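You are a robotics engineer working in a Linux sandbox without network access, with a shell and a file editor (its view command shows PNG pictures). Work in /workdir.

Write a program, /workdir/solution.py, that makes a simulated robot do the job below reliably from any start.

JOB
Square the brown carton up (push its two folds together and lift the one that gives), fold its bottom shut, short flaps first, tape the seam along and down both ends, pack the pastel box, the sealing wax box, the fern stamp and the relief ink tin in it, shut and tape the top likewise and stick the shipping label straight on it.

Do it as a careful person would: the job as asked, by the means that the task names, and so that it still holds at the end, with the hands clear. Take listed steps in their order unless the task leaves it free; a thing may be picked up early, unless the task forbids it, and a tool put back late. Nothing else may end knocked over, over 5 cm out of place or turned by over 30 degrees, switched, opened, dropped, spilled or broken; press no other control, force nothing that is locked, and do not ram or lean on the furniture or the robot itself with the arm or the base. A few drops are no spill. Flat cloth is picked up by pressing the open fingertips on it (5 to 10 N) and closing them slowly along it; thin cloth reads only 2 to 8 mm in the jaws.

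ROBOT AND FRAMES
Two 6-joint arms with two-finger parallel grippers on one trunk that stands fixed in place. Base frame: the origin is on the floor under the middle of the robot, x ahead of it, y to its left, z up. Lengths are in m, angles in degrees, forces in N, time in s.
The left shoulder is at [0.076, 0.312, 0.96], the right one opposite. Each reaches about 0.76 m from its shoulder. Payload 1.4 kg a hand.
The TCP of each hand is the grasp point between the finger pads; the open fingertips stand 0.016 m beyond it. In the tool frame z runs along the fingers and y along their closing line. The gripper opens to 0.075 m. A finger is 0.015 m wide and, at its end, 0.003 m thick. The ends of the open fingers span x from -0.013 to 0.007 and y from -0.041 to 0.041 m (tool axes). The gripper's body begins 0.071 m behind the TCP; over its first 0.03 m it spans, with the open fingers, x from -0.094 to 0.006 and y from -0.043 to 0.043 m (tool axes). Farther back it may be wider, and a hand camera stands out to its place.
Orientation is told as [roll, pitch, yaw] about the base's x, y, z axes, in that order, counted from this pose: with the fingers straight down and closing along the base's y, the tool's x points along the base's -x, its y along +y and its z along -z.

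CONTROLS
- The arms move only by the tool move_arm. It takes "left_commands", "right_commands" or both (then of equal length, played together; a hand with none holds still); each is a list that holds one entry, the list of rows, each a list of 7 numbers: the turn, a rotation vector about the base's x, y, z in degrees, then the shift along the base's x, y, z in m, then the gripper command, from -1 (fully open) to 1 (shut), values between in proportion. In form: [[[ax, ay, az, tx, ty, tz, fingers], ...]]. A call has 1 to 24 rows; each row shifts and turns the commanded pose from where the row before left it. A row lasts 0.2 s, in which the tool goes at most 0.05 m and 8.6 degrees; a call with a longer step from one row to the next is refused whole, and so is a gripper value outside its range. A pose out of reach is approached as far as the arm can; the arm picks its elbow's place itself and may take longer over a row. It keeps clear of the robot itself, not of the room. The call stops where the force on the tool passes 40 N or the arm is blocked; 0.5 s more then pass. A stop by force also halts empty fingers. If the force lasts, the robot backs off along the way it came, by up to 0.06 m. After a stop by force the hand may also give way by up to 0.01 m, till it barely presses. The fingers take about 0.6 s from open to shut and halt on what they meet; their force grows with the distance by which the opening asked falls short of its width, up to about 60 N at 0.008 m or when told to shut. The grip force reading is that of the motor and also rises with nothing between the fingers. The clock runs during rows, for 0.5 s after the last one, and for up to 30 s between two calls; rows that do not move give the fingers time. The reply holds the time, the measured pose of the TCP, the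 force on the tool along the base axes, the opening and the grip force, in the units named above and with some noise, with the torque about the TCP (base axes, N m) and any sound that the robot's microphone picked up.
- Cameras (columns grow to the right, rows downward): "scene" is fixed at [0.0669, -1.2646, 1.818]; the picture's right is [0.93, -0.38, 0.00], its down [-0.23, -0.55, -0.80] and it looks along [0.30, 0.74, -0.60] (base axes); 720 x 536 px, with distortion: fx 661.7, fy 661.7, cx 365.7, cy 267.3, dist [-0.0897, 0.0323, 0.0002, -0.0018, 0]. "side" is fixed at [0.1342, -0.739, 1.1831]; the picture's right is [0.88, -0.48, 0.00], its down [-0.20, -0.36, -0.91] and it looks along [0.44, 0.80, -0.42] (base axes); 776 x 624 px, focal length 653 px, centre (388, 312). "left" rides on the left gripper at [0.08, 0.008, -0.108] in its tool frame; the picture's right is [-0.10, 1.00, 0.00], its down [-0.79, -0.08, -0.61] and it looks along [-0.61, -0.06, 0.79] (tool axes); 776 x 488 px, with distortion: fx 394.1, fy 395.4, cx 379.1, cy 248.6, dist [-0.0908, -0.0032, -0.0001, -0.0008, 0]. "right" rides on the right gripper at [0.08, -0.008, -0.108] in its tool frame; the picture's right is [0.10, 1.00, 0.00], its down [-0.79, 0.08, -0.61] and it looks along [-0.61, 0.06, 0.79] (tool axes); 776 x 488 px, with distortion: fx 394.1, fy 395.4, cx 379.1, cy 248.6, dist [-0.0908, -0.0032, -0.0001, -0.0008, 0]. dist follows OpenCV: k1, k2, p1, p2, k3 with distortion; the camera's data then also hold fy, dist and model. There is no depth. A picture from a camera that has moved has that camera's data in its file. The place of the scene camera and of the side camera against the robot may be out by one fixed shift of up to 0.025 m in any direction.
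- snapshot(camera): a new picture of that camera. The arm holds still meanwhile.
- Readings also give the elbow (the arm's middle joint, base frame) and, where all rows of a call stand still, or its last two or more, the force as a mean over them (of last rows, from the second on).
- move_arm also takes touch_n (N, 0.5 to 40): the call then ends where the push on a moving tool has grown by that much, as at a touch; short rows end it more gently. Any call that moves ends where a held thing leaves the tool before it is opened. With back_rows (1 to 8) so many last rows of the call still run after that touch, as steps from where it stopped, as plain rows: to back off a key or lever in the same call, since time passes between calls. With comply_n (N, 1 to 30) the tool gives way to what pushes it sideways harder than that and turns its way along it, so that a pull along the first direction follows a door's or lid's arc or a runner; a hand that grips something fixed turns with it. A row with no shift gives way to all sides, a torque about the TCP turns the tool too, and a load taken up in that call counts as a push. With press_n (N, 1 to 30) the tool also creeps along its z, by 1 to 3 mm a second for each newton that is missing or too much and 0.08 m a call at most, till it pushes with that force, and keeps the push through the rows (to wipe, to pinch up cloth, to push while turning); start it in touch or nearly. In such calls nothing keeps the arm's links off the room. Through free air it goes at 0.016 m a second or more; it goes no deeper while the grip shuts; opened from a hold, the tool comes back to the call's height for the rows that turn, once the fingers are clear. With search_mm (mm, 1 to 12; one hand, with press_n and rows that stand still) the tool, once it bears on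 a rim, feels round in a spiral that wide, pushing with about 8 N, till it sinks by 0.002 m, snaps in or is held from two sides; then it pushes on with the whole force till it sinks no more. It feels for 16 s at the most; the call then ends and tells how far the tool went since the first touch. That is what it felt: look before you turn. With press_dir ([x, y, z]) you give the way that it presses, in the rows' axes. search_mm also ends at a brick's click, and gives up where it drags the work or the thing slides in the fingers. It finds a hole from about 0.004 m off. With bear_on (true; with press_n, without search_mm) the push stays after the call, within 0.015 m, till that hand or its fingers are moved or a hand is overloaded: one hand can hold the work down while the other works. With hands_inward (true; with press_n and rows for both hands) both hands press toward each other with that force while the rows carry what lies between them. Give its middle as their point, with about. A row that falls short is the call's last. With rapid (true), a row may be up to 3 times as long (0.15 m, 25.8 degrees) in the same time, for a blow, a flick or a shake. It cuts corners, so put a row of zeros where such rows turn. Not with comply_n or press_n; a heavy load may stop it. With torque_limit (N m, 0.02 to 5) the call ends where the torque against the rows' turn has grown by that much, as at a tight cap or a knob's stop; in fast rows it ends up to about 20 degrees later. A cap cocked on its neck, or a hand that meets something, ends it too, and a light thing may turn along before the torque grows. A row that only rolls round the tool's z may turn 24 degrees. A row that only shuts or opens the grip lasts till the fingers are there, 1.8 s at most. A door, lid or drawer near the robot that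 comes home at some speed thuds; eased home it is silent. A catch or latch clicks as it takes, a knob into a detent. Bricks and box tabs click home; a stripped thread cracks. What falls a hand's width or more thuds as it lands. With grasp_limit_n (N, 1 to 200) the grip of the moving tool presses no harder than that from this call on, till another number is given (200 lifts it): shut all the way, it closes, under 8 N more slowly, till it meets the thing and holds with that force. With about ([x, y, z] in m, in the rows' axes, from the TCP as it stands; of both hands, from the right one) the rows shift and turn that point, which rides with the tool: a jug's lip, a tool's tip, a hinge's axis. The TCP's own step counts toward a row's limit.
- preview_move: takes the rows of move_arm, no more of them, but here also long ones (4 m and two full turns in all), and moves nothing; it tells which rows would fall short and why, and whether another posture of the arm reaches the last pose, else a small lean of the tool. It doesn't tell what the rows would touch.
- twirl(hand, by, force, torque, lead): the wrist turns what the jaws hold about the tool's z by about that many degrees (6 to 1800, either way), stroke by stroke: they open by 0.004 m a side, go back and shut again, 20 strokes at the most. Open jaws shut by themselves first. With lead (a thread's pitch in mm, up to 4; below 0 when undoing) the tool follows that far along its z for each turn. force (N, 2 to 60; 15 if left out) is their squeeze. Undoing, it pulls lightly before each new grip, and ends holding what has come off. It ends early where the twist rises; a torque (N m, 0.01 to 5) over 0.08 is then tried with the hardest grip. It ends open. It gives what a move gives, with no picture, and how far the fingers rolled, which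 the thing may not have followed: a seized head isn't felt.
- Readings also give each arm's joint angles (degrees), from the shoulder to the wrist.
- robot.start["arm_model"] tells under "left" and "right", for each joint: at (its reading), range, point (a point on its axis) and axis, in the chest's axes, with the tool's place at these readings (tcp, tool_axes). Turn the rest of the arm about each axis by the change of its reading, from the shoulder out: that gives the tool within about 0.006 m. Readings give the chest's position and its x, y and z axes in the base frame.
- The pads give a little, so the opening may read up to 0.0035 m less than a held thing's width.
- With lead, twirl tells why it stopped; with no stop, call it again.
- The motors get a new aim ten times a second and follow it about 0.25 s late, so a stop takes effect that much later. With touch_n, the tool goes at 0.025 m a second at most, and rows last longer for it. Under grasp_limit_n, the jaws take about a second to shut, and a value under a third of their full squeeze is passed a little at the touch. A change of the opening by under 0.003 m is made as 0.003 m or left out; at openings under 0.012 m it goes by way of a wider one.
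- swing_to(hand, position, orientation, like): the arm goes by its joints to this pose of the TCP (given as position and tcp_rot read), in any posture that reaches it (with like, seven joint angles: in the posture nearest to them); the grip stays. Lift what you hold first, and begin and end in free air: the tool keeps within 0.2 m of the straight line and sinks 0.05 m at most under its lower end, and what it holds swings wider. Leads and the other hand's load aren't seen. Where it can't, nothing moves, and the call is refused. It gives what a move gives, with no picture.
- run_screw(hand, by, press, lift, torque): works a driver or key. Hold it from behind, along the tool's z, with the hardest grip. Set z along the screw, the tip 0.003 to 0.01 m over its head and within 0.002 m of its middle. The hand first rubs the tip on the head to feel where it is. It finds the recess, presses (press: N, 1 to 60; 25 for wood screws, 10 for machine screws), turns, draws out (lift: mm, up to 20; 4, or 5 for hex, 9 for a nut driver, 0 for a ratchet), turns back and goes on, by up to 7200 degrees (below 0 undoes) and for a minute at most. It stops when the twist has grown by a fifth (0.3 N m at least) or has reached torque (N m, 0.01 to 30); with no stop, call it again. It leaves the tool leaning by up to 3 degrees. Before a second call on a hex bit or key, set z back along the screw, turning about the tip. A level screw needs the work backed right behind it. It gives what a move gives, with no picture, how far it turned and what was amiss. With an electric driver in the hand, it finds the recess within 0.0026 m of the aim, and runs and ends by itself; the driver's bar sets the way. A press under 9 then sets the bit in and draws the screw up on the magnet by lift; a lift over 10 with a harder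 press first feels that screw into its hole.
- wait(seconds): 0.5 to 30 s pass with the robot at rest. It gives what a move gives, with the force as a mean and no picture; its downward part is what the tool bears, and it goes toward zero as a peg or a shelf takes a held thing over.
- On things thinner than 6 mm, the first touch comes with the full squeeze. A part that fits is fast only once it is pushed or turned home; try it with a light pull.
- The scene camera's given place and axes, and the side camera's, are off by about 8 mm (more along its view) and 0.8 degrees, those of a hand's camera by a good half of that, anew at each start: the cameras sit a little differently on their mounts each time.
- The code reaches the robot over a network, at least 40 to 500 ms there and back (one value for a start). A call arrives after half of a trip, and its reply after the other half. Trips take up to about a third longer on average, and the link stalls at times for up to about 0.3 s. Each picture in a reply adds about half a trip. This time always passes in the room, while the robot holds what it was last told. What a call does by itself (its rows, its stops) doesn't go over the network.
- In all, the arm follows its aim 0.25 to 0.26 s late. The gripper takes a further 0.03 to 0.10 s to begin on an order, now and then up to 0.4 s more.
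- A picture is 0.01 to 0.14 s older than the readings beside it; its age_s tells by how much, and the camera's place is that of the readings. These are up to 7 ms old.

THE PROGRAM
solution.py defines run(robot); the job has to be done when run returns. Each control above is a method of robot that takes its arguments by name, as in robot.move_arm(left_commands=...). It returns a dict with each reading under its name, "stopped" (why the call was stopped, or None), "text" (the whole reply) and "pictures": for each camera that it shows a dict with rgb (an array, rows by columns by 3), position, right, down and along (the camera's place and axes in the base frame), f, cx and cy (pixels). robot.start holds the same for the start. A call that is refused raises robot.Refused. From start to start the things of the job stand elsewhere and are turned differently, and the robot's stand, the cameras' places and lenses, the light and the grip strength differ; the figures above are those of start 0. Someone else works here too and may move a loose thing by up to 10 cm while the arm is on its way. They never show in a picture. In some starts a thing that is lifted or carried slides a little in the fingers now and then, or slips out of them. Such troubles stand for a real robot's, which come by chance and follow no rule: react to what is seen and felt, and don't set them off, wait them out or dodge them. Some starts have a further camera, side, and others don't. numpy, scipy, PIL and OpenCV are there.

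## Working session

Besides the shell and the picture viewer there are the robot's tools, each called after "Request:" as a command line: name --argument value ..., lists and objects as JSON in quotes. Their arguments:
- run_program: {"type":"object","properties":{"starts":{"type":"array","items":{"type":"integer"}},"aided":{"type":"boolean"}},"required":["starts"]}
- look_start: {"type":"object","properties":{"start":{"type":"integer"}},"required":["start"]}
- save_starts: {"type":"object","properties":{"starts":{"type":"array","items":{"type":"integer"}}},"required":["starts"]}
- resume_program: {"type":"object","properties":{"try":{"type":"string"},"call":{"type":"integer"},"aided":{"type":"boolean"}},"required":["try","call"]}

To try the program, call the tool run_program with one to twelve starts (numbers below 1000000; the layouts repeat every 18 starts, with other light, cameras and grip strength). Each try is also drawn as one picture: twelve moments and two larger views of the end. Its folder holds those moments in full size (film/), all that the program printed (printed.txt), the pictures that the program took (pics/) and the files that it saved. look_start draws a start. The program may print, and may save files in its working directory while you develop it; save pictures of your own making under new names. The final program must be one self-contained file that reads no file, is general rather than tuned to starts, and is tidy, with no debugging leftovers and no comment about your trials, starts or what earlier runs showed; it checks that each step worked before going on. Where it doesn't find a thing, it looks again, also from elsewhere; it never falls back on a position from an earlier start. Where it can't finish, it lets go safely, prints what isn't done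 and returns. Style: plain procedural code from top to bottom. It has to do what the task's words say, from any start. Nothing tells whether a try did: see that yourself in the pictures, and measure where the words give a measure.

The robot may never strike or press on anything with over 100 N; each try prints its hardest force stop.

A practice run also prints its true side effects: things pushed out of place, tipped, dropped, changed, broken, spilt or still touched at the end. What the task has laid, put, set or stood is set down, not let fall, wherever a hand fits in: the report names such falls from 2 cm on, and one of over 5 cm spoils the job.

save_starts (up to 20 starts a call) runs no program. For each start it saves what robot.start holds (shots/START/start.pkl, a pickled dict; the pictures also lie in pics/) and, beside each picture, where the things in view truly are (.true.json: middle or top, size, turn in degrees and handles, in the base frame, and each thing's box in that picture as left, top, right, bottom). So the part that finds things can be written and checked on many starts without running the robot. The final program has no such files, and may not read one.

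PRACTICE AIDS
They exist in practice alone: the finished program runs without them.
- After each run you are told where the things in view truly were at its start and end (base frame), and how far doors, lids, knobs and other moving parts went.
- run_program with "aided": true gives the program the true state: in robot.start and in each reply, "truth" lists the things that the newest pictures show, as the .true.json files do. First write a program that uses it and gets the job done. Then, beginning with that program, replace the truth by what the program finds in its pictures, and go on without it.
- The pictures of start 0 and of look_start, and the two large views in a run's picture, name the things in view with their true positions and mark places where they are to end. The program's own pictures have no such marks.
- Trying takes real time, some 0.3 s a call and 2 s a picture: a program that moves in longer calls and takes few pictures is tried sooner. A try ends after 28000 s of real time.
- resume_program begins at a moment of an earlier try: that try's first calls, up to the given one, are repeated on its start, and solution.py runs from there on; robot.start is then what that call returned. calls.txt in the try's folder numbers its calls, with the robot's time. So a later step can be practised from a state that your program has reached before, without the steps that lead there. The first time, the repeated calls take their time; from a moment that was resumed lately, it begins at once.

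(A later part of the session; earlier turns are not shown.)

Request:
run_program --starts '[40,47,39,37]' --aided true

```text
start 40: the program ran to its end; ended at 789 s after 401 calls; force stops 0; side effects: none; picture: runs/078_start40/film.png
truly, at the start (base frame, m): brown carton middle [0.368, -0.153, 0.722], turned -93.0 degrees; pastel box middle [0.257, 0.189, 0.731], turned -87.0 degrees; brown carton inside top [0.324, -0.15, 0.793], turned -93.0 degrees; sealing wax box middle [0.43, 0.189, 0.73], turned 39.0 degrees; fern stamp middle [0.311, 0.091, 0.732], turned 36.0 degrees; relief ink tin middle [0.406, 0.066, 0.737], turned 120.0 degrees; shipping label middle [0.543, 0.07, 0.795], turned -75.0 degrees; brown carton left bottom flap middle [0.288, -0.113, 0.728], turned to 0.0 degrees (shut 90.0, open 0.0); brown carton left wall middle [0.37, -0.118, 0.728], turned to 2.0 degrees (shut 90.0, open 0.0); brown carton front bottom flap middle [0.282, -0.148, 0.722], turned to 0.0 degrees (shut 90.0, open 0.0); brown carton left top flap middle [0.453, -0.123, 0.728], turned to 0.0 degrees (shut 90.0, open 0.0); brown carton front top flap middle [0.454, -0.158, 0.722], turned to 0.0 degrees (shut 90.0, open 0.0); brown carton back bottom flap middle [0.274, -0.287, 0.731], turned to 0.0 degrees (shut 90.0, open 0.0); brown carton back wall middle [0.36, -0.293, 0.731], turned to 178.0 degrees (shut 90.0, open 0.0); brown carton right bottom flap middle [0.275, -0.323, 0.724], turned to -0.0 degrees (shut 90.0, open 0.0); brown carton right wall middle [0.358, -0.328, 0.724], turned to 2.0 degrees (shut 90.0, open 0.0)
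truly, at the end (base frame, m): brown carton middle [0.39, -0.203, 0.841], turned -41.0 degrees; pastel box middle [0.342, 0.208, 0.731], turned -34.0 degrees; brown carton inside top [0.437, -0.148, 0.886], turned -41.0 degrees; sealing wax box middle [0.421, 0.298, 0.73], turned -1.0 degrees; fern stamp middle [0.345, 0.389, 0.732], turned 107.0 degrees; relief ink tin middle [0.521, 0.238, 0.737], turned 68.0 degrees; shipping label middle [0.543, 0.07, 0.795], turned -75.0 degrees; brown carton back bottom flap middle [0.47, -0.119, 0.914], turned to 51.8 degrees (shut 90.0, open 0.0); brown carton left bottom flap middle [0.385, -0.104, 0.889], turned to 88.6 degrees (shut 90.0, open 0.0); brown carton front bottom flap middle [0.409, -0.181, 0.914], turned to 53.2 degrees (shut 90.0, open 0.0); red tape gun middle [0.422, -0.571, 0.749], turned 15.0 degrees; brown carton left wall middle [0.359, -0.08, 0.841], turned to 87.6 degrees (shut 90.0, open 0.0); brown carton back wall middle [0.488, -0.098, 0.841], turned to 92.4 degrees (shut 90.0, open 0.0); brown carton right bottom flap middle [0.494, -0.196, 0.889], turned to 88.6 degrees (shut 90.0, open 0.0); brown carton right wall middle [0.52, -0.22, 0.841], turned to 87.6 degrees (shut 90.0, open 0.0); brown carton left top flap middle [0.359, -0.08, 0.759], turned to 0.0 degrees (shut 90.0, open 0.0)
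truly, parts that move: brown carton left bottom flap turns from 90 (shut) to 0 (open) degrees: 0 at the start, 0 to 145 on the way, 88.6 at the end; brown carton left wall turns from 90 (shut) to 0 (open) degrees: 2 at the start, 2 to 135 on the way, 87.6 at the end; brown carton front bottom flap turns from 90 (shut) to 0 (open) degrees: 0 at the start, -3.3 to 90.3 on the way, 53.2 at the end; brown carton left top flap turns from 90 (shut) to 0 (open) degrees: 0 at the start, 0 to 0 on the way, 0 at the end; brown carton front top flap turns from 90 (shut) to 0 (open) degrees: 0 at the start, 0 to 7 on the way, 1.6 at the end; brown carton back bottom flap turns from 90 (shut) to 0 (open) degrees: 0 at the start, -9.4 to 88.4 on the way, 51.8 at the end; brown carton back wall turns from 90 (shut) to 0 (open) degrees: 178 at the start, 45 to 178 on the way, 92.4 at the end; brown carton right bottom flap turns from 90 (shut) to 0 (open) degrees: -0 at the start, -0 to 136 on the way, 88.6 at the end
shut and tape: a pose is out of reach
shut and tape: a pose is out of reach
shut and tape: a pose is out of reach
shut and tape: a pose is out of reach
The job is not done: shut and tape

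start 47: the program crashed; ended at 54 s after 25 calls; force stops 0; side effects: none; picture: runs/078_start47/film.png
truly, at the start (base frame, m): brown carton middle [0.335, -0.116, 0.722], turned -71.0 degrees; pastel box middle [0.259, 0.16, 0.731], turned -81.0 degrees; brown carton inside top [0.293, -0.13, 0.793], turned -71.0 degrees; sealing wax box middle [0.442, 0.176, 0.73], turned 179.0 degrees; fern stamp middle [0.441, 0.078, 0.732], turned 97.0 degrees; relief ink tin middle [0.255, 0.062, 0.737], turned 93.0 degrees; shipping label middle [0.526, 0.093, 0.795], turned -90.0 degrees; brown carton left bottom flap middle [0.245, -0.109, 0.728], turned to 0.0 degrees (shut 90.0, open 0.0); brown carton left wall middle [0.323, -0.083, 0.728], turned to 2.0 degrees (shut 90.0, open 0.0); brown carton front bottom flap middle [0.253, -0.144, 0.722], turned to 0.0 degrees (shut 90.0, open 0.0); brown carton back bottom flap middle [0.298, -0.276, 0.731], turned to 0.0 degrees (shut 90.0, open 0.0); brown carton back wall middle [0.38, -0.248, 0.731], turned to 178.0 degrees (shut 90.0, open 0.0); brown carton left top flap middle [0.401, -0.056, 0.728], turned to 0.0 degrees (shut 90.0, open 0.0); brown carton front top flap middle [0.416, -0.088, 0.722], turned to 0.0 degrees (shut 90.0, open 0.0); brown carton right bottom flap middle [0.314, -0.308, 0.724], turned to -0.0 degrees (shut 90.0, open 0.0); brown carton right wall middle [0.392, -0.282, 0.724], turned to 2.0 degrees (shut 90.0, open 0.0)
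truly, at the end (base frame, m): brown carton middle [0.335, -0.116, 0.722], turned -71.0 degrees; pastel box middle [0.259, 0.16, 0.731], turned -81.0 degrees; brown carton inside top [0.293, -0.13, 0.793], turned -71.0 degrees; sealing wax box middle [0.442, 0.176, 0.73], turned 179.0 degrees; fern stamp middle [0.441, 0.078, 0.732], turned 97.0 degrees; relief ink tin middle [0.255, 0.062, 0.737], turned 93.0 degrees; shipping label middle [0.526, 0.093, 0.795], turned -90.0 degrees; brown carton back bottom flap middle [0.298, -0.276, 0.731], turned to 0.0 degrees (shut 90.0, open 0.0); brown carton right bottom flap middle [0.314, -0.308, 0.724], turned to -0.0 degrees (shut 90.0, open 0.0); brown carton back wall middle [0.38, -0.248, 0.731], turned to 178.0 degrees (shut 90.0, open 0.0); brown carton right wall middle [0.392, -0.282, 0.724], turned to 2.0 degrees (shut 90.0, open 0.0); brown carton right top flap middle [0.47, -0.255, 0.724], turned to -0.0 degrees (shut 90.0, open 0.0); brown carton front bottom flap middle [0.253, -0.144, 0.722], turned to 0.0 degrees (shut 90.0, open 0.0); brown carton back top flap middle [0.462, -0.22, 0.731], turned to 0.0 degrees (shut 90.0, open 0.0); red tape gun middle [0.444, -0.52, 0.749], turned 8.0 degrees; brown carton left bottom flap middle [0.245, -0.109, 0.728], turned to 0.0 degrees (shut 90.0, open 0.0)
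truly, parts that move: brown carton left bottom flap turns from 90 (shut) to 0 (open) degrees: 0 at the start, 0 to 0 on the way, 0 at the end; brown carton left wall turns from 90 (shut) to 0 (open) degrees: 2 at the start, 2 to 2 on the way, 2 at the end; brown carton front bottom flap turns from 90 (shut) to 0 (open) degrees: 0 at the start, 0 to 0 on the way, 0 at the end; brown carton back bottom flap turns from 90 (shut) to 0 (open) degrees: 0 at the start, 0 to 0 on the way, 0 at the end; brown carton back wall turns from 90 (shut) to 0 (open) degrees: 178 at the start, 178 to 178 on the way, 178 at the end; brown carton left top flap turns from 90 (shut) to 0 (open) degrees: 0 at the start, 0 to 0 on the way, 0 at the end; brown carton front top flap turns from 90 (shut) to 0 (open) degrees: 0 at the start, 0 to 0 on the way, 0 at the end; brown carton right bottom flap turns from 90 (shut) to 0 (open) degrees: -0 at the start, -0 to -0 on the way, -0 at the end
Traceback (most recent call last):
  File "solution.py", line 2234, in run
    job()
    ~~~^^
  File "solution.py", line 2213, in job
    survey()
    ~~~~~~^^
  File "solution.py", line 2315, in wrapped
    try: return _f(*a, **k)
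                ~~^^^^^^^^^
  File "solution.py", line 2331, in survey
    _survey(); log('table', g.table, 'board', within(g.table, origin(g.board))[0], 'gun', g.gun, 'feeder', g.feeder, 'offsets', *[a['offset'].round(1) for a in g.arm.values()])
    ~~~~~~~^^
  File "solution.py", line 1081, in survey
    calibrate(pictures[1:])
    ~~~~~~~~~^^^^^^^^^^^^^^
  File "solution.py", line 903, in calibrate
    mounts = {hand: find_mount([picture for picture in pictures if picture["hand"] == hand]) for hand in SIDE}
                    ~~~~~~~~~~^^^^^^^^^^^^^^^^^^^^^^^^^^^^^^^^^^^^^^^^^^^^^^^^^^^^^^^^^^^^^^
  File "solution.py", line 879, in find_mount
    picture, spread = pictures[0], np.repeat([0.003, 0.4], 3)
                      ~~~~~~~~^^^
IndexError: list index out of range

start 39: the program ran to its end; ended at 940 s after 393 calls; force stops 0; side effects: none; picture: runs/078_start39/film.png
truly, at the start (base frame, m): brown carton middle [0.488, -0.261, 0.722], turned -93.0 degrees; pastel box middle [0.567, -0.066, 0.731], turned -58.0 degrees; brown carton inside top [0.443, -0.258, 0.793], turned -93.0 degrees; sealing wax box middle [0.445, -0.05, 0.73], turned -168.0 degrees; fern stamp middle [0.546, 0.064, 0.732], turned -73.0 degrees; relief ink tin middle [0.717, -0.138, 0.737], turned 14.0 degrees; shipping label middle [0.702, -0.001, 0.795], turned -103.0 degrees; brown carton left bottom flap middle [0.407, -0.221, 0.728], turned to 0.0 degrees (shut 90.0, open 0.0); brown carton front bottom flap middle [0.401, -0.256, 0.722], turned to 0.0 degrees (shut 90.0, open 0.0); brown carton back bottom flap middle [0.394, -0.396, 0.731], turned to 0.0 degrees (shut 90.0, open 0.0); brown carton left wall middle [0.489, -0.226, 0.728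], turned to 2.0 degrees (shut 90.0, open 0.0); brown carton right bottom flap middle [0.396, -0.431, 0.724], turned to -0.0 degrees (shut 90.0, open 0.0); brown carton back wall middle [0.48, -0.4, 0.731], turned to 178.0 degrees (shut 90.0, open 0.0); brown carton right wall middle [0.478, -0.436, 0.724], turned to 2.0 degrees (shut 90.0, open 0.0); brown carton left top flap middle [0.572, -0.23, 0.728], turned to 0.0 degrees (shut 90.0, open 0.0); brown carton front top flap middle [0.574, -0.265, 0.722], turned to 0.0 degrees (shut 90.0, open 0.0)
truly, at the end (base frame, m): brown carton middle [0.357, -0.334, 0.841], turned -30.0 degrees; pastel box middle [0.475, 0.206, 0.731], turned -11.0 degrees; brown carton inside top [0.392, -0.272, 0.886], turned -30.0 degrees; sealing wax box middle [0.438, 0.387, 0.73], turned -166.0 degrees; fern stamp middle [0.521, 0.299, 0.732], turned -90.0 degrees; relief ink tin middle [0.542, 0.421, 0.737], turned 104.0 degrees; shipping label middle [0.702, -0.001, 0.795], turned -103.0 degrees; brown carton front bottom flap middle [0.37, -0.311, 0.916], turned to 48.8 degrees (shut 90.0, open 0.0); brown carton back bottom flap middle [0.419, -0.237, 0.914], turned to 53.2 degrees (shut 90.0, open 0.0); brown carton left bottom flap middle [0.332, -0.239, 0.889], turned to 88.7 degrees (shut 90.0, open 0.0); brown carton right bottom flap middle [0.458, -0.307, 0.889], turned to 89.1 degrees (shut 90.0, open 0.0); brown carton left wall middle [0.302, -0.22, 0.841], turned to 87.2 degrees (shut 90.0, open 0.0); brown carton back wall middle [0.433, -0.212, 0.841], turned to 92.8 degrees (shut 90.0, open 0.0); brown carton right wall middle [0.488, -0.326, 0.841], turned to 87.2 degrees (shut 90.0, open 0.0); brown carton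 front top flap middle [0.357, -0.333, 0.755], turned to 1.3 degrees (shut 90.0, open 0.0); brown carton left top flap middle [0.302, -0.22, 0.759], turned to 0.0 degrees (shut 90.0, open 0.0)
truly, parts that move: brown carton left bottom flap turns from 90 (shut) to 0 (open) degrees: 0 at the start, -0.9 to 144.8 on the way, 88.7 at the end; brown carton front bottom flap turns from 90 (shut) to 0 (open) degrees: 0 at the start, -4.5 to 90.3 on the way, 48.8 at the end; brown carton back bottom flap turns from 90 (shut) to 0 (open) degrees: 0 at the start, -6.1 to 90.3 on the way, 53.2 at the end; brown carton left wall turns from 90 (shut) to 0 (open) degrees: 2 at the start, 2 to 135 on the way, 87.2 at the end; brown carton right bottom flap turns from 90 (shut) to 0 (open) degrees: -0 at the start, -0.1 to 145 on the way, 89.1 at the end; brown carton back wall turns from 90 (shut) to 0 (open) degrees: 178 at the start, 45 to 178 on the way, 92.8 at the end; brown carton right wall turns from 90 (shut) to 0 (open) degrees: 2 at the start, 2 to 135 on the way, 87.2 at the end; brown carton left top flap turns from 90 (shut) to 0 (open) degrees: 0 at the start, 0 to 0 on the way, 0 at the end
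shut and tape: an arm fell short of its way: stopped in row 4 (left hand): the arm was blocked (hand on something outside); the commanded pose is now the measured one
shut and tape: the hand does not hold what it should
shut and tape: the hand does not hold what it should
shut and tape: the hand does not hold what it should
The job is not done: shut and tape

start 37: the program ran to its end; ended at 539 s after 209 calls; force stops 0; side effects: none; picture: runs/078_start37/film.png
truly, at the start (base frame, m): brown carton middle [0.414, -0.113, 0.722], turned -71.0 degrees; pastel box middle [0.323, 0.197, 0.731], turned 119.0 degrees; brown carton inside top [0.372, -0.128, 0.793], turned -71.0 degrees; sealing wax box middle [0.35, 0.089, 0.73], turned 68.0 degrees; fern stamp middle [0.433, 0.186, 0.732], turned -158.0 degrees; relief ink tin middle [0.449, 0.107, 0.737], turned -83.0 degrees; shipping label middle [0.572, 0.153, 0.795], turned -117.0 degrees; brown carton left bottom flap middle [0.325, -0.107, 0.728], turned to 0.0 degrees (shut 90.0, open 0.0); brown carton front bottom flap middle [0.333, -0.141, 0.722], turned to 0.0 degrees (shut 90.0, open 0.0); brown carton left wall middle [0.403, -0.08, 0.728], turned to 2.0 degrees (shut 90.0, open 0.0); brown carton back bottom flap middle [0.379, -0.273, 0.731], turned to 0.0 degrees (shut 90.0, open 0.0); brown carton back wall middle [0.46, -0.245, 0.731], turned to 178.0 degrees (shut 90.0, open 0.0); brown carton left top flap middle [0.481, -0.053, 0.728], turned to 0.0 degrees (shut 90.0, open 0.0); brown carton front top flap middle [0.496, -0.085, 0.722], turned to 0.0 degrees (shut 90.0, open 0.0); brown carton right bottom flap middle [0.394, -0.305, 0.724], turned to -0.0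 degrees (shut 90.0, open 0.0); brown carton right wall middle [0.472, -0.278, 0.724], turned to 2.0 degrees (shut 90.0, open 0.0)
truly, at the end (base frame, m): brown carton middle [0.37, 0.111, 0.737], turned -126.0 degrees; pastel box middle [0.437, 0.304, 0.731], turned 178.0 degrees; brown carton inside top [0.331, 0.128, 0.81], turned -126.0 degrees; sealing wax box middle [0.494, 0.397, 0.73], turned 12.0 degrees; fern stamp middle [0.344, 0.213, 0.732], turned -107.0 degrees; relief ink tin middle [0.339, 0.392, 0.737], turned 70.0 degrees; shipping label middle [0.572, 0.154, 0.795], turned -117.0 degrees; brown carton back bottom flap middle [0.297, 0.131, 0.904], turned to -38.6 degrees (shut 90.0, open 0.0); brown carton left bottom flap middle [0.362, 0.234, 0.824], turned to -1.0 degrees (shut 90.0, open 0.0); brown carton left wall middle [0.428, 0.185, 0.821], turned to 87.1 degrees (shut 90.0, open 0.0); brown carton back wall middle [0.361, 0.088, 0.878], turned to 92.9 degrees (shut 90.0, open 0.0); brown carton front bottom flap middle [0.3, 0.162, 0.741], turned to -0.4 degrees (shut 90.0, open 0.0); brown carton left top flap middle [0.49, 0.132, 0.816], turned to 12.4 degrees (shut 90.0, open 0.0); brown carton right bottom flap middle [0.237, 0.062, 0.799], turned to 1.0 degrees (shut 90.0, open 0.0); brown carton back top flap middle [0.431, 0.037, 0.88], turned to -8.1 degrees (shut 90.0, open 0.0); brown carton right wall middle [0.303, 0.014, 0.795], turned to 87.1 degrees (shut 90.0, open 0.0)
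truly, parts that move: brown carton left bottom flap turns from 90 (shut) to 0 (open) degrees: 0 at the start, -1.5 to 0.3 on the way, -1 at the end; brown carton front bottom flap turns from 90 (shut) to 0 (open) degrees: 0 at the start, -1 to 0.6 on the way, -0.4 at the end; brown carton left wall turns from 90 (shut) to 0 (open) degrees: 2 at the start, 2 to 135 on the way, 87.1 at the end; brown carton back bottom flap turns from 90 (shut) to 0 (open) degrees: 0 at the start, -38.6 to 3.5 on the way, -38.6 at the end; brown carton back wall turns from 90 (shut) to 0 (open) degrees: 178 at the start, 45.1 to 178 on the way, 92.9 at the end; brown carton left top flap turns from 90 (shut) to 0 (open) degrees: 0 at the start, 0 to 12.4 on the way, 12.4 at the end; brown carton front top flap turns from 90 (shut) to 0 (open) degrees: 0 at the start, 0 to 1.9 on the way, 1.9 at the end; brown carton right bottom flap turns from 90 (shut) to 0 (open) degrees: -0 at the start, -0.1 to 5.1 on the way, 1 at the end
square up: an arm fell short of its way: out of reach
While withdrawing: an arm fell short of its way: out of reach
square up: the carton is not where it should be
square up: the carton is not where it should be
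square up: the carton is not where it should be
The job is not done: square up
```

```bash
cd /workdir; for s in 40 39 37 47; do echo "#### $s"; grep -E "^==|RETRY|TEXT|lack|LOCATED|SWING|heard|spot|^table|^errors" runs/078_start$s/log.txt | cut -c1-170 | tr -s ' ' | sed -e 's/LOCATED/@/' | paste -sd';' | cut -c1-5000; done
```

```text
#### 40
== 1 survey t=0.0 real=0;table [ 0.218 -0.633 1. ] board 0.3980000000000001 gun [ 0.276 -0.534 11.648] feeder [ 0.543 0.072 15.5 ] offsets [ 0.6 0.9 -0.2 2.3 2.8 -5.2] [ 0.2 -0.4 -0.1 -2.;errors relief -1,1 pastel -1,0 sealing -2,2 fern -1,1 shipping 0,2;== 2 clear_goods t=76.0 real=164;== 3 ready_gun t=176.1 real=295;== 4 square_up t=194.8 real=325; spot square the carton up [ 0.42 -0.28 -10. ] 5.0; @ 365,-222,-3 sq2 fl0,0,0,0 moved1 err 1,1,0.5 th2; @ 427,-278,-8 sq2 fl0,0,0,0 moved8 err 1,3,0.5 th2; @ 427,-281,-8 sq2 fl0,0,0,0 moved3 err 1,0,0.8 th2; @ 437,-283,-12 sq2 fl0,0,0,0 moved8 err 3,0,0.5 th2; lack left 20; @ 457,-195,-15 sq90 fl0,0,0,0 moved21 err 0,0,0.4 th89;== 5 lay_for_standing t=277.1 real=486; spot lay the carton down [ 0.42 -0.16 -35. ] 5.0; @ 457,-194,-15 sq89 fl0,0,0,0 moved1 err 1,1,0.3 th89; @ 425,-158,-35 sq85 fl0,0,0,0 moved5 err 2,-1,0.3 th85; spot stand the carton [ 0.41 -0.06 0. ] 5.0;== 6 stand_up t=320.1 real=567; lack left 7; @ 424,-157,-35 sq85 fl0,0,0,0 moved1 err 1,-1,0.2 th85; @ 417,-57,0 sq83 fl0,0,0,0 moved7 err 2,0,0.4 th83; spot stand the carton [ 0.41 -0.06 0. ] 5.0;== 7 turn_to t=356.4 real=641;== 8 fold_short_flaps t=356.4 real=641; @ 415,-57,1 sq82 fl0,0,0,0 moved3 err 1,1,1.5 th83; @ 413,-54,0 sq86 fl0,0,91,93 moved4 err 0,0,1.5 th87; spot tape the carton [ 0.45 -0.14 45. ] 4.567280033124392;== 9 turn_to t=418.2 real=780; @ 413,-54,-1 sq87 fl0,0,92,93 moved2 err 1,0,0.4 th87; @ 451,-138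,45 sq87 fl0,0,92,93 moved2 err 1,0,0.6 th87;== 10 fold_long_flaps t=465.0 real=854; @ 452,-136,44 sq87 fl0,0,93,95 moved2 err 3,2,0.3 th87; @ 441,-149,50 sq87 fl48,42,90,85 moved20 err 2,1,0.3 th88;== 11 tape_seam t=509.9 real=948; @ 440,-149,50 sq87 fl46,42,90,85 moved1 err 1,1,0.4 th88; travel(right=place(g.carton["spot"], roller_pose(level, -0.144, 0.005, 56)));RETRY shut_and_tape a pose is out of reach; @ 441,-150,50 sq88 fl52,50,90,90 moved1 err 2,0,0.5 th88;== 12 tape_seam t=582.4 real=1079; @ 440,-150,50 sq87 fl51,49,90,90 moved1 err 1,0,0.5 th88; travel(right=place(g.carton["spot"], roller_pose(level, -0.144, 0.005, 56)));RETRY shut_and_tape a pose is out of reach; @ 441,-151,50 sq88 fl53,52,90,90 moved1 err 2,0,0.3 th88;== 13 tape_seam t=655.4 real=1239; @ 440,-150,50 sq87 fl52,51,90,90 moved1 err 1,0,0.3 th88; travel(right=place(g.carton["spot"], roller_pose(level, -0.144, 0.005, 56)));RETRY shut_and_tape a pose is out of reach; @ 440,-151,50 sq88 fl53,53,90,90 moved1 err 2,0,0.3 th88;== 14 tape_seam t=733.8 real=1387; @ 440,-151,50 sq87 fl52,52,90,90 moved0 err 2,0,0.3 th88; travel(right=place(g.carton["spot"], roller_pose(level, -0.144, 0.005, 56)));RETRY shut_and_tape a pose is out of reach
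#### 39
== 1 survey t=0.0 real=0;table [ 0.361 -0.732 1. ] board 0.41 gun [ 0.412 -0.678 17.611] feeder [ 0.699 0. -14. ] offsets [ 0.6 0.3 0.2 -1.3 2. 0.3] [-0. -0.3 1. 1.3 0.2 -2.3;errors relief -5,3 pastel -2,2 sealing -2,3 fern -2,4 shipping -3,1;== 2 clear_goods t=105.0 real=197;== 3 ready_gun t=284.7 real=479;== 4 square_up t=306.1 real=514; spot square the carton up [ 0.51 -0.24 0. ] 5.0; @ 481,-325,-3 sq2 fl0,0,0,0 moved3 err -3,6,-0.1 th2; @ 516,-246,1 sq2 fl0,0,0,0 moved9 err -4,3,-0.0 th2; @ 517,-247,0 sq1 fl0,0,0,0 moved1 err -4,2,-0.3 th2; @ 523,-248,-1 sq1 fl0,0,0,0 moved5 err -4,3,-0.4 th2; lack left 5; @ 528,-159,-2 sq90 fl0,0,0,0 moved19 err -2,2,-0.1 th90;== 5 lay_for_standing t=407.4 real=701; spot lay the carton down [ 0.48 -0.1 -25. ] 5.0; @ 527,-159,-2 sq89 fl0,0,0,0 moved1 err -3,3,0.3 th90; @ 483,-99,-24 sq86 fl0,0,0,0 moved4 err 0,0,-0.1 th87; spot stand the carton [ 0.44 -0.06 0. ] 5.0;== 6 stand_up t=456.8 real=798; lack left 9; @ 482,-98,-24 sq87 fl0,0,0,0 moved2 err -2,1,-0.3 th87; @ 441,-51,5 sq84 fl0,0,0,0 moved14 err -1,2,-0.6 th84; spot stand the carton [ 0.44 -0.06 0. ] 5.0;== 7 turn_to t=499.3 real=867; @ 441,-50,5 sq85 fl0,0,0,0 moved1 err -1,3,-0.5 th84; @ 436,-60,0 sq84 fl0,0,0,0 moved4 err -2,3,-0.6 th84;== 8 fold_short_flaps t=527.1 real=915; @ 437,-59,-1 sq84 fl0,0,0,0 moved2 err -2,4,-1.6 th84; @ 436,-57,-1 sq88 fl0,0,91,93 moved2 err -3,1,0.1 th87; spot tape the carton [ 0.46 -0.12 48. ] 4.083503940082828;== 9 turn_to t=588.9 real=1022; @ 437,-56,-1 sq88 fl0,0,90,93 moved2 err -2,2,0.1 th87; @ 458,-121,48 sq87 fl0,0,90,87 moved2 err -1,2,0.2 th87;== 10 fold_long_flaps t=634.9 real=1084; @ 455,-121,49 sq89 fl0,0,91,87 moved3 err -4,2,0.6 th87; @ 458,-123,49 sq87 fl55,49,90,88 moved4 err -1,2,-1.3 th87;== 11 tape_seam t=684.1 real=1181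; @ 455,-123,50 sq86 fl52,51,90,87 moved4 err -4,2,-0.1 th87; TEXT ['stopped in row 4 (left hand): the arm was blocked (hand on something outside); the commanded pose is now the measured one'];RETRY shut_and_tape an arm fell short of its way: stopped in row 4 (left hand): the arm was blocked (hand on something outside); the commanded pose is now the measured on; SWING left; SWING right; @ 448,-129,54 sq88 fl53,54,90,87 moved12 err -1,3,-0.1 th87; spot tape the carton [ 0.46 -0.12 48. ] 4.083503940082828;== 12 turn_to t=805.8 real=1413; @ 444,-129,53 sq93 fl53,59,90,87 moved4 err -6,5,-0.3 th87;RETRY shut_and_tape the hand does not hold what it should; @ 437,-164,55 sq87 fl53,54,91,87 moved51 err -3,2,0.0 th87; spot tape the carton [ 0.46 -0.12 48. ] 4.083503940082828;== 13 turn_to t=858.8 real=1493; @ 438,-173,55 sq87 fl53,57,91,87 moved9 err -2,2,-0.2 th87;RETRY shut_and_tape the hand does not hold what it should; @ 401,-234,58 sq87 fl52,54,91,87 moved130 err -3,3,-0.2 th87; spot tape the carton [ 0.46 -0.12 48. ] 4.083503940082828;== 14 turn_to t=904.1 real=1568; @ 400,-238,57 sq87 fl54,56,91,87 moved4 err -4,3,-0.5 th87;RETRY shut_and_tape the hand does not hold what it should
#### 37
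== 1 survey t=0.0 real=0;table [ 0.265 -0.586 0.5 ] board 0.41800000000000004 gun [ 0.348 -0.491 18.285] feeder [ 0.572 0.153 -26.5 ] offsets [-0.2 0.5 0.6 1.4 0.7 0.1] [ 0.2 -0.9 1.3;errors relief 0,0 pastel 1,-1 sealing 2,-2 fern 0,-2 shipping 0,0;== 2 clear_goods t=101.5 real=200;== 3 ready_gun t=215.9 real=343;== 4 square_up t=238.1 real=377; spot square the carton up [ 0.45 -0.18 20. ] 5.0; @ 441,-180,19 sq2 fl0,0,0,0 moved2 err 3,-1,0.1 th2; @ 444,-179,17 sq2 fl0,0,0,0 moved8 err 1,-2,0.5 th2; TEXT ['the left forearm leant on something, up to 5 N']; TEXT ['the left forearm leant on something, up to 4 N']; TEXT ['right hand out of reach, approached as far as the arm can: row 1 (row 1: the arm would meet the other arm; short by 0.027 m and 2.0 degrees)'];RETRY square_up an arm fell short of its way: out of reach; TEXT ['left hand out of reach, approached as far as the arm can: row 1 (row 1: the arm would meet the other arm; short by 0.012 m and 3.0 degrees)']; TEXT ['left hand out of reach, approached as far as the arm can: row 1 (row 1: the arm would meet the other arm; short by 0.023 m and 1.0 degrees)']; TEXT ['right hand out of reach, approached as far as the arm can: row 1 (row 1: the arm would meet the other arm; short by 0.006 m and 2.0 degrees)']; TEXT ['the left forearm leant on something, up to 6 N']; TEXT ['the left forearm leant on something, up to 5 N']; SWING right; SWING left;RETRY square_up the carton is not where it should be;RETRY square_up the carton is not where it should be;RETRY square_up the carton is not where it should be
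#### 47
== 1 survey t=0.0 real=0
```

```bash
cd /workdir; cat runs/078_start47/log.txt | cut -c1-150 | head -50 | grep -v shot; sed -n '/^def viewpoints/,/^def look/p' p/2_vision.py; sed -n '/^def find_table/,/^def find_flat/p' p/3_finding.py
```

```text
== 1 survey  t=0.0 real=0
t2.0 L 262,417,991 e3,2,1/1 F0,-1,0 m19  | c357,-182,726 psi19 th2 
t3.8 R 285,-342,991 e-1,-2,1/1 F0,0,-1 m19 
t9.0 R 270,-252,1011 e-1,-1,3/1 F0,0,-1 m10 
t12.5 R 210,-193,992 e0,1,1/1 F0,0,0 m15 
t17.2 R 332,-376,892 e2,-1,-2/0 F0,0,1 m13 
t19.6 R 388,-402,935 e2,-1,-4/0 F-1,0,2 m13 
t26.1 R 214,-217,1037 e-1,3,3/1 F-2,-3,3 m11 
t28.4 R 224,-119,990 e0,1,-3/1 F0,-1,2 m13 
t33.1 R 337,-399,897 e0,-1,-1/0 F-1,0,1 m14 
t36.7 R 352,-428,1099 e0,1,0/0 F-1,0,1 m18  | c358,-182,727 psi19 th2 
t48.5 R 306,-334,949 e2,0,-1/1 F-1,1,0 m32  | c357,-182,726 psi19 th2 
t52.7 R 286,-340,990 e-1,0,0/0 F0,0,2 m19 
t53.9 L 261,415,990 e2,0,0/1 F0,0,2 m19 
FAIL Traceback (most recent call last):
  File "solution.py", line 2331, in survey
    _survey(); log('table', g.table, 'board', within(g.table, origin(g.board))[0], 'gun', g.gun, 'feeder', g.feeder, 'offsets', *[a['offset'].round(1)
    ~~~~~~~^^
  File "solution.py", line 1081, in survey
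    calibrate(pictures[1:])
    ~~~~~~~~~^^^^^^^^^^^^^^
  File "solution.py", line 903, in calibrate
    mounts = {hand: find_mount([picture for picture in pictures if picture["hand"] == hand]) for hand in SIDE}
                    ~~~~~~~~~~^^^^^^^^^^^^^^^^^^^^^^^^^^^^^^^^^^^^^^^^^^^^^^^^^^^^^^^^^^^^^^
  File "solution.py", line 879, in find_mount
    picture, spread = pictures[0], np.repeat([0.003, 0.4], 3)
                      ~~~~~~~~^^^
IndexError: list index out of range

def viewpoints(hand, points, near, far):
    """Safe poses from which a hand's camera looks at points: poses, joints and the share of points in sight."""
    heading, lean, roll, away = np.random.default_rng(0).uniform((-150, 0, -115, near), (150, 58, 115, far),
                                                                 (3000, 4)).T
    sight = leaning(heading, lean, roll)
    eye, R = points.mean(0) - away[:, None] * sight[..., 2], sight @ about(Y, 23.5)
    p = eye - R @ [0.08, 0, -0.108]
    q = joints_for(hand, p, R)
    good = np.flatnonzero(slack(q) > 9)
    other = balls(OTHER[hand], g.want[OTHER[hand]])
    good = good[clearance(hand, (p[good], R[good]), everything(), other) > 0.04]
    up, aside, depth = np.moveaxis((points - eye[good, None]) @ R[good] @ about(Y, -37.5), -1, 0)
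    up, aside = up / depth, np.abs(aside / depth)
    shown = (up < 0.6) & ((up > 0.1) & (aside < 0.9) | (up > -0.35) & (aside < 0.19))
    return p[good], R[good], q[good], shown.mean(1)


def look(hand, points, count=1, near=0.3, far=0.52):
def find_table(pictures):
    """The blue table: the spot of its near right corner, with y along its front edge."""
    P = grid(np.array([0.4, -0.1, 0]), (0.55, 0.8), 0.004)
    blue = cv2.morphologyEx(is_blue(mosaic(pictures, P)).astype(np.uint8), cv2.MORPH_OPEN, np.ones((6, 6)))
    P = P[blue > 0]
    if len(P) < 2000:
        raise Trouble("the table is not in sight")
    yaws = np.arange(-60, 60, 0.5)
    fronts = np.percentile(P @ about(Z, yaws)[:, :, 0].T, 0.4, 0) - 0.002
    spots = beside(vector(0, 0, yaws), fronts, (apply(about(Z, -yaws), P.mean(0)))[:, 1])
    inner, outer = (mosaic(pictures, at(spots[:, None], vector(x, np.arange(-0.5, 0.5, 0.01), 0))) for x in (0.012, -0.012))
    edge = is_blue(inner) & (outer[..., 0] > outer[..., 2] - 0.1)
    spot = spots[np.convolve(edge.sum(1), np.hanning(7), "same").argmax()]
    return beside(spot, 0, np.percentile(within(spot, P)[:, 1], 0.5))


def facing(depth, aside):
    """A spot on the table at a depth, to the left of the carton by a distance."""
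    return beside(g.table, depth, within(g.table, origin(g.carton["spot"]))[1] + aside)


def find_board(pictures):
    """A spot at the foot of the board that stands behind the carton."""
    P = grid(facing(0.41, -0.03), (0.09, 0.12), 0.002)
    colour = mosaic([picture for picture in pictures if picture["hand"]], P)
    white = ((colour.min(-1) > 4.85) & (np.ptp(colour, axis=-1) < 0.25)).mean(1)
    foot = np.convolve(white, np.r_[np.ones(5), -np.ones(5)], "valid").argmax() + 5
    return beside(g.table, within(g.table, P[foot, 0])[0], 0)


def find_flat_carton(pictures):
```

```bash
cd /workdir; dev/lg 078_start37 4 4 | head -60; sed -n '/^def drag_pose/,/^def pinch_station/p' p/5_carton.py | head -150
```

```text
== 4 square_up  t=238.1 real=377
   spot square the carton up [ 0.45 -0.18 20.  ] 5.0
t246.0 L 523,400,975 e-2,3,7/1 F1,0,-1 m17 w49.4 
t250.4 L 281,-156,784 e-1,5,-2/1 F-1,0,3 m17 
t253.0 R 397,-381,802 e-7,3,4/1 F1,0,0 m20 w43.8 
   LOCATED 441,-180,19 sq2 fl0,0,0,0 moved2 err 3,-1,0.1 th2
t256.7 L 284,-160,748 e0,1,-1/0 F0,0,1 m18 R 403,-382,760 e-4,2,1/0 F0,-1,1 m25 w43.8 
t257.7 R 398,-382,757 e-8,2,-3/1 F1,0,1 m25 w43.8 
t258.7 R 409,-386,760 e3,-2,1/1 F0,0,2 m25 w43.8 
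t259.7 R 411,-385,762 e5,-1,3/1 F0,0,1 m25 w43.8 
t261.1 L 283,-157,737 e-1,4,1/1 F0,0,-1 m18 R 408,-385,745 e2,-1,-3/0 F0,0,-2 m26 w43.7 
   level {'left': np.float64(0.0005365285596582448), 'right': np.float64(-0.002600144903950774)}
t262.3 L 282,-157,739 e-1,5,-4/1 F0,0,2 m18 R 410,-385,765 e4,-1,1/0 F0,0,0 m25 w43.8 
t263.7 L 291,-154,739 e0,4,-4/1 F-1,0,2 m18 
t264.7 L 290,-157,742 e-1,2,-1/1 F0,0,1 m18 
t265.8 L 291,-160,744 e0,-1,1/0 F0,0,0 m18 
t267.4 L 301,-158,745 e0,-3,2/0 F0,0,0 m18 
t268.4 L 301,-157,743 e1,-1,1/1 F-1,0,2 m18 
t269.8 L 307,-154,743 e-1,-1,0/1 F0,0,2 m18  | c442,-177,726 psi17 th2 
t271.6 L 308,-154,740 e-2,-1,5/1 F1,0,0 m18 
   ledge 0.009497175169572747 -0.0005870366760323316 0.0031347162007759888
t273.4 L 304,-155,737 e-4,-1,4/1 F1,0,-10 m18 
   LOCATED 444,-179,17 sq2 fl0,0,0,0 moved8 err 1,-2,0.5 th2
t278.6 R 406,-383,745 e3,-1,0/0 F0,0,-1 m27 w43.7 
t279.6 R 406,-383,745 e3,-1,0/1 F0,1,-2 m27 w43.8 
t280.6 R 403,-382,745 e1,0,0/0 F-1,1,-1 m27 w43.8 
t283.6 R 395,-357,745 e0,2,2/0 F-1,3,-1 m32 w44.0 
t284.8 L 303,-155,737 e-4,-1,3/0 F1,0,-11 m18 R 394,-357,750 e0,1,-3/1 F-2,4,1 m32 w44.2  | c442,-177,728 psi17 th3 
t286.8 L 302,-155,736 e-3,0,4/0 F1,0,-11 m18 R 392,-348,790 e1,-1,-4/0 F-2,4,0 m29 w44.2  | c441,-173,748 psi17 th20 
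t291.1 L 302,-155,736 e-3,0,3/0 F1,0,-11 m18 R 367,-259,868 e1,-7,-3/2 F-1,3,0 m20 w44.0  | c428,-128,791 psi17 th74 rb5
t294.9 L 301,-155,736 e-3,0,4/2 F0,0,-7 m18 R 340,-157,849 e0,-1,0/0 F-1,2,-1 m26 w43.8  | c411,-70,781 psi17 th125 rb5
t296.1 L 301,-152,744 e2,5,1/1 F-2,0,4 m18  | c412,-66,782 psi15 th123 rb3
t298.0 L 323,-102,771 e-4,0,-5/3 F-1,0,5 m31  | c429,-59,785 psi8 th118 
   TEXT ['the left forearm leant on something, up to 5 N']
t300.1 R 334,-127,828 e4,-3,7/1 F-3,4,-9 m35 w43.8  | c428,-44,774 psi9 th134 bb3
   TEXT ['the left forearm leant on something, up to 4 N']
   TEXT ['right hand out of reach, approached as far as the arm can: row 1 (row 1: the arm would meet the other arm; short by 0.027 m and 2.0 degrees)']
t304.9 R 333,-127,827 e0,0,0/0 F-1,1,-2 m33 w43.8 
FAIL Traceback (most recent call last):
<run_path>.Trouble: an arm fell short of its way: out of reach
RETRY square_up an arm fell short of its way: out of reach
   TEXT ['left hand out of reach, approached as far as the arm can: row 1 (row 1: the arm would meet the other arm; short by 0.012 m and 3.0 degrees)']
t305.9 L 320,-93,768 e0,0,0/0 F0,0,0 m31 
t307.3 L 319,-93,767 e-1,0,-1/0 F0,0,0 m31 w11.8  | c430,-42,774 psi9 th134 bb3
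   TEXT ['left hand out of reach, approached as far as the arm can: row 1 (row 1: the arm would meet the other arm; short by 0.023 m and 1.0 degrees)']
t310.2 L 319,-93,767 e0,0,0/0 F1,0,-1 m31 w11.8 
   TEXT ['right hand out of reach, approached as far as the arm can: row 1 (row 1: the arm would meet the other arm; short by 0.006 m and 2.0 degrees)']
t311.2 R 334,-127,826 e0,0,0/0 F0,0,0 m34 w43.8 
   TEXT ['the left forearm leant on something, up to 6 N']
t312.6 R 333,-128,825 e-1,-1,-2/0 F1,0,1 m34 w56.0 
   TEXT ['the left forearm leant on something, up to 5 N']
t316.1 R 372,-126,823 e-21,1,-12/5 F5,-3,8 m22 w55.8  | c451,-28,773 psi17 th135 bb4
   SWING right
t318.1 R 388,-130,831 e-5,-3,-5/2 F1,0,1 m22 w55.8  | c456,-30,776 psi19 th131 
t319.2 L 330,-100,772 e9,-6,4/3 F-2,1,1 m32 w12.0 
t320.6 L 331,-100,772 e9,-5,4/3 F-2,1,1 m32 w24.0 
t324.2 L 330,-85,832 e8,-9,8/3 F-2,1,1 m34 w23.8  | c455,-30,776 psi19 th131 
   SWING left
t326.2 L 322,-74,825 e0,1,1/0 F0,0,0 m34 w24.0  | c456,-30,776 psi19 th131 
t330.6 L 289,299,991 e-1,-1,1/0 F0,0,0 m20  | c366,100,808 psi-36 th87 tilt7 bb-39 bt-8
def drag_pose(hand, x, y, heading, lean, up=0):
    return with_point(vector(x, y * SIDE[hand], 0.008 + up), leaning(heading, lean), (0.006, 0, 0.016))


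def drag(goal):
    """Slides the flat carton to a spot under the fingertips of both hands."""
    spots = np.linspace(g.carton["spot"], goal, 5)
    styles, poses = options((-0.08, 0, 0.07), (0.06, 0.09, 0.12), range(-90, 91, 10), range(15, 46, 5)), {}
    for hand in SIDE:
        x, y, heading, lean = styles
        score = suits(spots[::2, None], [{hand: drag_pose(hand, *styles, up)} for up in (0, 0.04)]).min(0)
        aside = np.abs(heading + goal[2] - azimuth(origin(goal) - shoulder(hand)))
        style = best(styles.T, np.minimum(score, 6) + 4 - 0.05 * np.abs(lean - 25) - 0.015 * aside + 30 * (y - 0.12),
                     "slide the carton", -3)
        poses[hand] = partial(drag_pose, hand, *style)
    approach({hand: place(spots[0], poses[hand](0.06)) for hand in SIDE}, dict.fromkeys(SIDE, 0.03), 0.03)
    spots[0] = g.carton["spot"]
    act(**{hand: poses[hand](0.012) for hand in SIDE})
    settle(*SIDE, within=0.003)
    act(**{hand: (*poses[hand]()[:2], -6 * Z) for hand in SIDE}, rows=5)
    paths = {hand: [place(spot, poses[hand]())[:2] for spot in spots] for hand in SIDE}
    g.states = [{"spot": spot} for spot in spots[::-4]]
    go(**{hand: [(*pose, 2.4 * unit(path[-1][0] - path[0][0]) - 6 * Z) for pose in path[1:]] + [path[-1]]
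          for hand, path in paths.items()}, step=0.008, rows=3)
    g.carton["spot"] = goal
    act(**{hand: poses[hand](0.06) for hand in SIDE})
    locate_carton()


def act(left=None, right=None, **options):
    """Like go, for poses in the carton's frame."""
    def convert(path):
        return [convert(pose) for pose in path] if isinstance(path, list) else path and place(g.carton["spot"], path)

    go(convert(left), convert(right), **options)


def approach(poses, jaws, leeway=0.015):
    """Takes hands to poses near the carton and sees that it is still there."""
    travel(**poses, jaws=jaws)
    if locate_carton() > leeway:
        raise Trouble("the carton has moved")


def fold_pose(angle, radius=0.133, up=0, push=ZERO):
    """The pad of the right hand's lower finger at the flat carton's right fold, with its wall raised by an angle."""
    low = np.interp(angle, (120, 150), (0.003, -0.0055))
    P = vector(-0.097, -0.035 - radius * cosd(angle), radius * sind(angle) - low + up)
    R = about(Y, 0.4 * np.clip(angle - 60, 0, 40)) @ FOLD_LIFTER
    return with_point(P, R, (0, -FOLD_JAWS / 2, 0.016), push)


def ledge_pose(spot, shift=ZERO, roll=0, push=0):
    """The left fingertips at the flat carton's ledge, rolled back to let the upper layer rise."""
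    R = axes(vector(sind(20), np.interp(spot[..., 1], (-0.3, -0.2), (-0.45, -0.3)), -cosd(20)), X)
    return place(spot, with_point(LEDGE + shift, about(-Y, roll) @ R, (0.006, 0, 0.016), -push * Z))


def flat_spot():
    """Where the carton can be squared up."""
    def reach(spots):
        moments = [{"left": ledge_pose(spots, roll=roll), "right": place(spots, fold_pose(angle, radius))}
                   for angle, radius, roll in ((2, 0.16, 0), (60, 0.133, 13))]
        return rate(moments + [{"right": place(spots, fold_pose(146))}], surroundings(), TABLE_TOP, 0.02)

    return choose_spot("square the carton up", g.carton["spot"], range(-45, 26, 5), partial(room, overhang=0.04, **FLAT),
                       lambda spots: 400 * (within(g.table, at(spots, LEDGE))[:, 0] - 0.022),
                       lambda spots: room(beside(spots, 0, SHORT + 0.058), 1, **{**FLAT, "square": 146}), reach)


def lay_ready():
    """Slides the flat carton to where it can be squared up, round what is in the way."""
    goal = flat_spot()
    for _ in range(7):
        spot = g.carton["spot"]
        if norm((goal - spot) * [1, 1, 0.003]) < 0.014:
            return
        ways = np.vstack([goal, (spot + goal) / 2 + options(*[np.arange(-3, 4) * 0.02] * 2, (-16, -8, 0, 8, 16)).T])
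        legs = np.concatenate([np.linspace(spot, ways, 5), np.linspace(ways, goal, 5)])
        score = np.minimum(room(legs, 0.07, **FLAT), min(room(spot, 0.07, **FLAT), 0)).min(0)
        way = ways[np.argmax(score - 5 * norm((ways - goal) * [1, 1, 0.003]))]
        attempt(drag, spot + (way - spot) / max(1, norm((way - spot) * [1, 1, 0.004]) / 0.16))


def square_up():
    """Holds the flat carton's lower layer, pushes the right fold toward the left one and lifts it over the top."""
    def holding(ahead, up, roll=0, push=0, aside=0):
        return ledge_pose(spot, vector(ahead, aside, level["left"] + up), roll, push)

    def lifting(angle, radius=0.133, up=0, push=ZERO):
        return place(flat(), fold_pose(angle, radius, level["right"] + up, push))

    def flat():
        return beside(g.carton["spot"], 0, SHORT * (cosd(g.carton["square"]) - 1))

    begun = g.carton["square"]
    if abs(begun - 90) < 22:
        return
    if begun < 10:
        lay_ready()
    spot, level, roll = flat(), dict.fromkeys(SIDE, 0), 13 * (begun > 10)
    first = (2, 0.158) if begun < 17 else (begun - 14, 0.133)
    approach({"left": holding(-0.016, 0.05, roll), "right": lifting(*first, 0.05)}, {"left": 0, "right": FOLD_JAWS})
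    spot = flat()
    go(left=holding(-0.016, 0.012, roll), right=lifting(*first, 0.012))
    settle(*SIDE, within=0.003)
    go(left=holding(-0.016, 0, roll, 1.5), right=lifting(*first, 0, -1.5 * Z), step=0.004)
    level = {hand: np.clip(measured(hand)[0][2] - g.want[hand][0][2], -0.007, 0.007) for hand in SIDE}
    log("   level", level)
    go(left=holding(-0.016, 0.006, roll), right=lifting(*first, 0.02), rows=2)
    for ahead in (-0.008, 0.002, 0.01):
        go(left=holding(ahead, 0.006, roll), step=0.003)
        settle("left")
    go(left=holding(0.012, -0.002, roll), step=0.002)
    ahead, aside, up = (measured("left")[0] - holding(0, 0, roll)[0]) @ about(Z, spot[2])
    log("   ledge", ahead, aside, up)
    go(left=holding(ahead, up - 0.006, roll, 10, aside), rows=5)
    g.carton["spot"] = beside(g.carton["spot"], 0.01, 0)
    locate_carton()
    g.states = [{"spot": beside(flat(), 0, SHORT * (1 - cosd(angle))), "square": angle} for angle in (90, 65, 40, 18, 2)]
    go(right=lifting(*first, 0.001), step=0.006)
    settle("right")
    if begun < 17:
        go(right=[lifting(2, 0.134)] + [lifting(2, 0.134, push=3 * Y)] * 2, step=0.004, rows=2)
    for angles in ((6,), (14, 24), (40, 60, 80), (95, 110, 125)):
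        angles = np.maximum(angles, begun)
        go(left=[holding(ahead, up - 0.006, np.interp(angle, (0, 19, 95, 125), (0, 13, 13, 16)), 10, aside) for angle in angles],
           right=[lifting(angle, push=np.interp(angle, (24, 60), (4, 1)) * Y) for angle in angles], step=0.008)
    go(left=holding(ahead - 0.005, up + 0.005, 16, 0, aside), rows=2)
    back_off("left", 0.07, TABLE_TOP + carton_solids(spot=beside(flat(), 0, SHORT + 0.058), square=146), lifting(146))
    go(right=[lifting(angle, push=-2 * Z) for angle in (135, 146)], step=0.008)
    g.reply = g.robot.wait(seconds=3)
    go(right=[lifting(angle) for angle in (135, 120, 105, 90, 75)] + [lifting(75, up=0.04)], step=0.015)
    park("right")
    locate_carton("left")
    if abs(g.carton["square"] - 90) > 22:
        raise Trouble("the carton is not square")


def flap_pose(start, end, foot, square, heading, aside, droop, rise, share, lift=0, back=0):
    """The left hand on the upper long flap of the lying carton, which has gone a share of the way to standing."""
    spot = start + (end - start) * [share, share, min(1, 1.5 * share)]
    tipped = about(Y, 90 * share)
    P = vector(-0.106 - back, 0.7 * back - SHORT * cosd(square) - aside, 0.0718)
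    height = foot * sind(90 * share) + (SHORT + CARD) * cosd(90 * share) + lift
    R = about(Y, droop * max(0, 1 - 4 * share) - rise * max(0, 4 * share - 3)) @ about(Z, -heading) @ axes(X, Z)
    return place(spot, (apply(tipped, P) + height * Z, tipped @ R))


def stand_up(goal):
```

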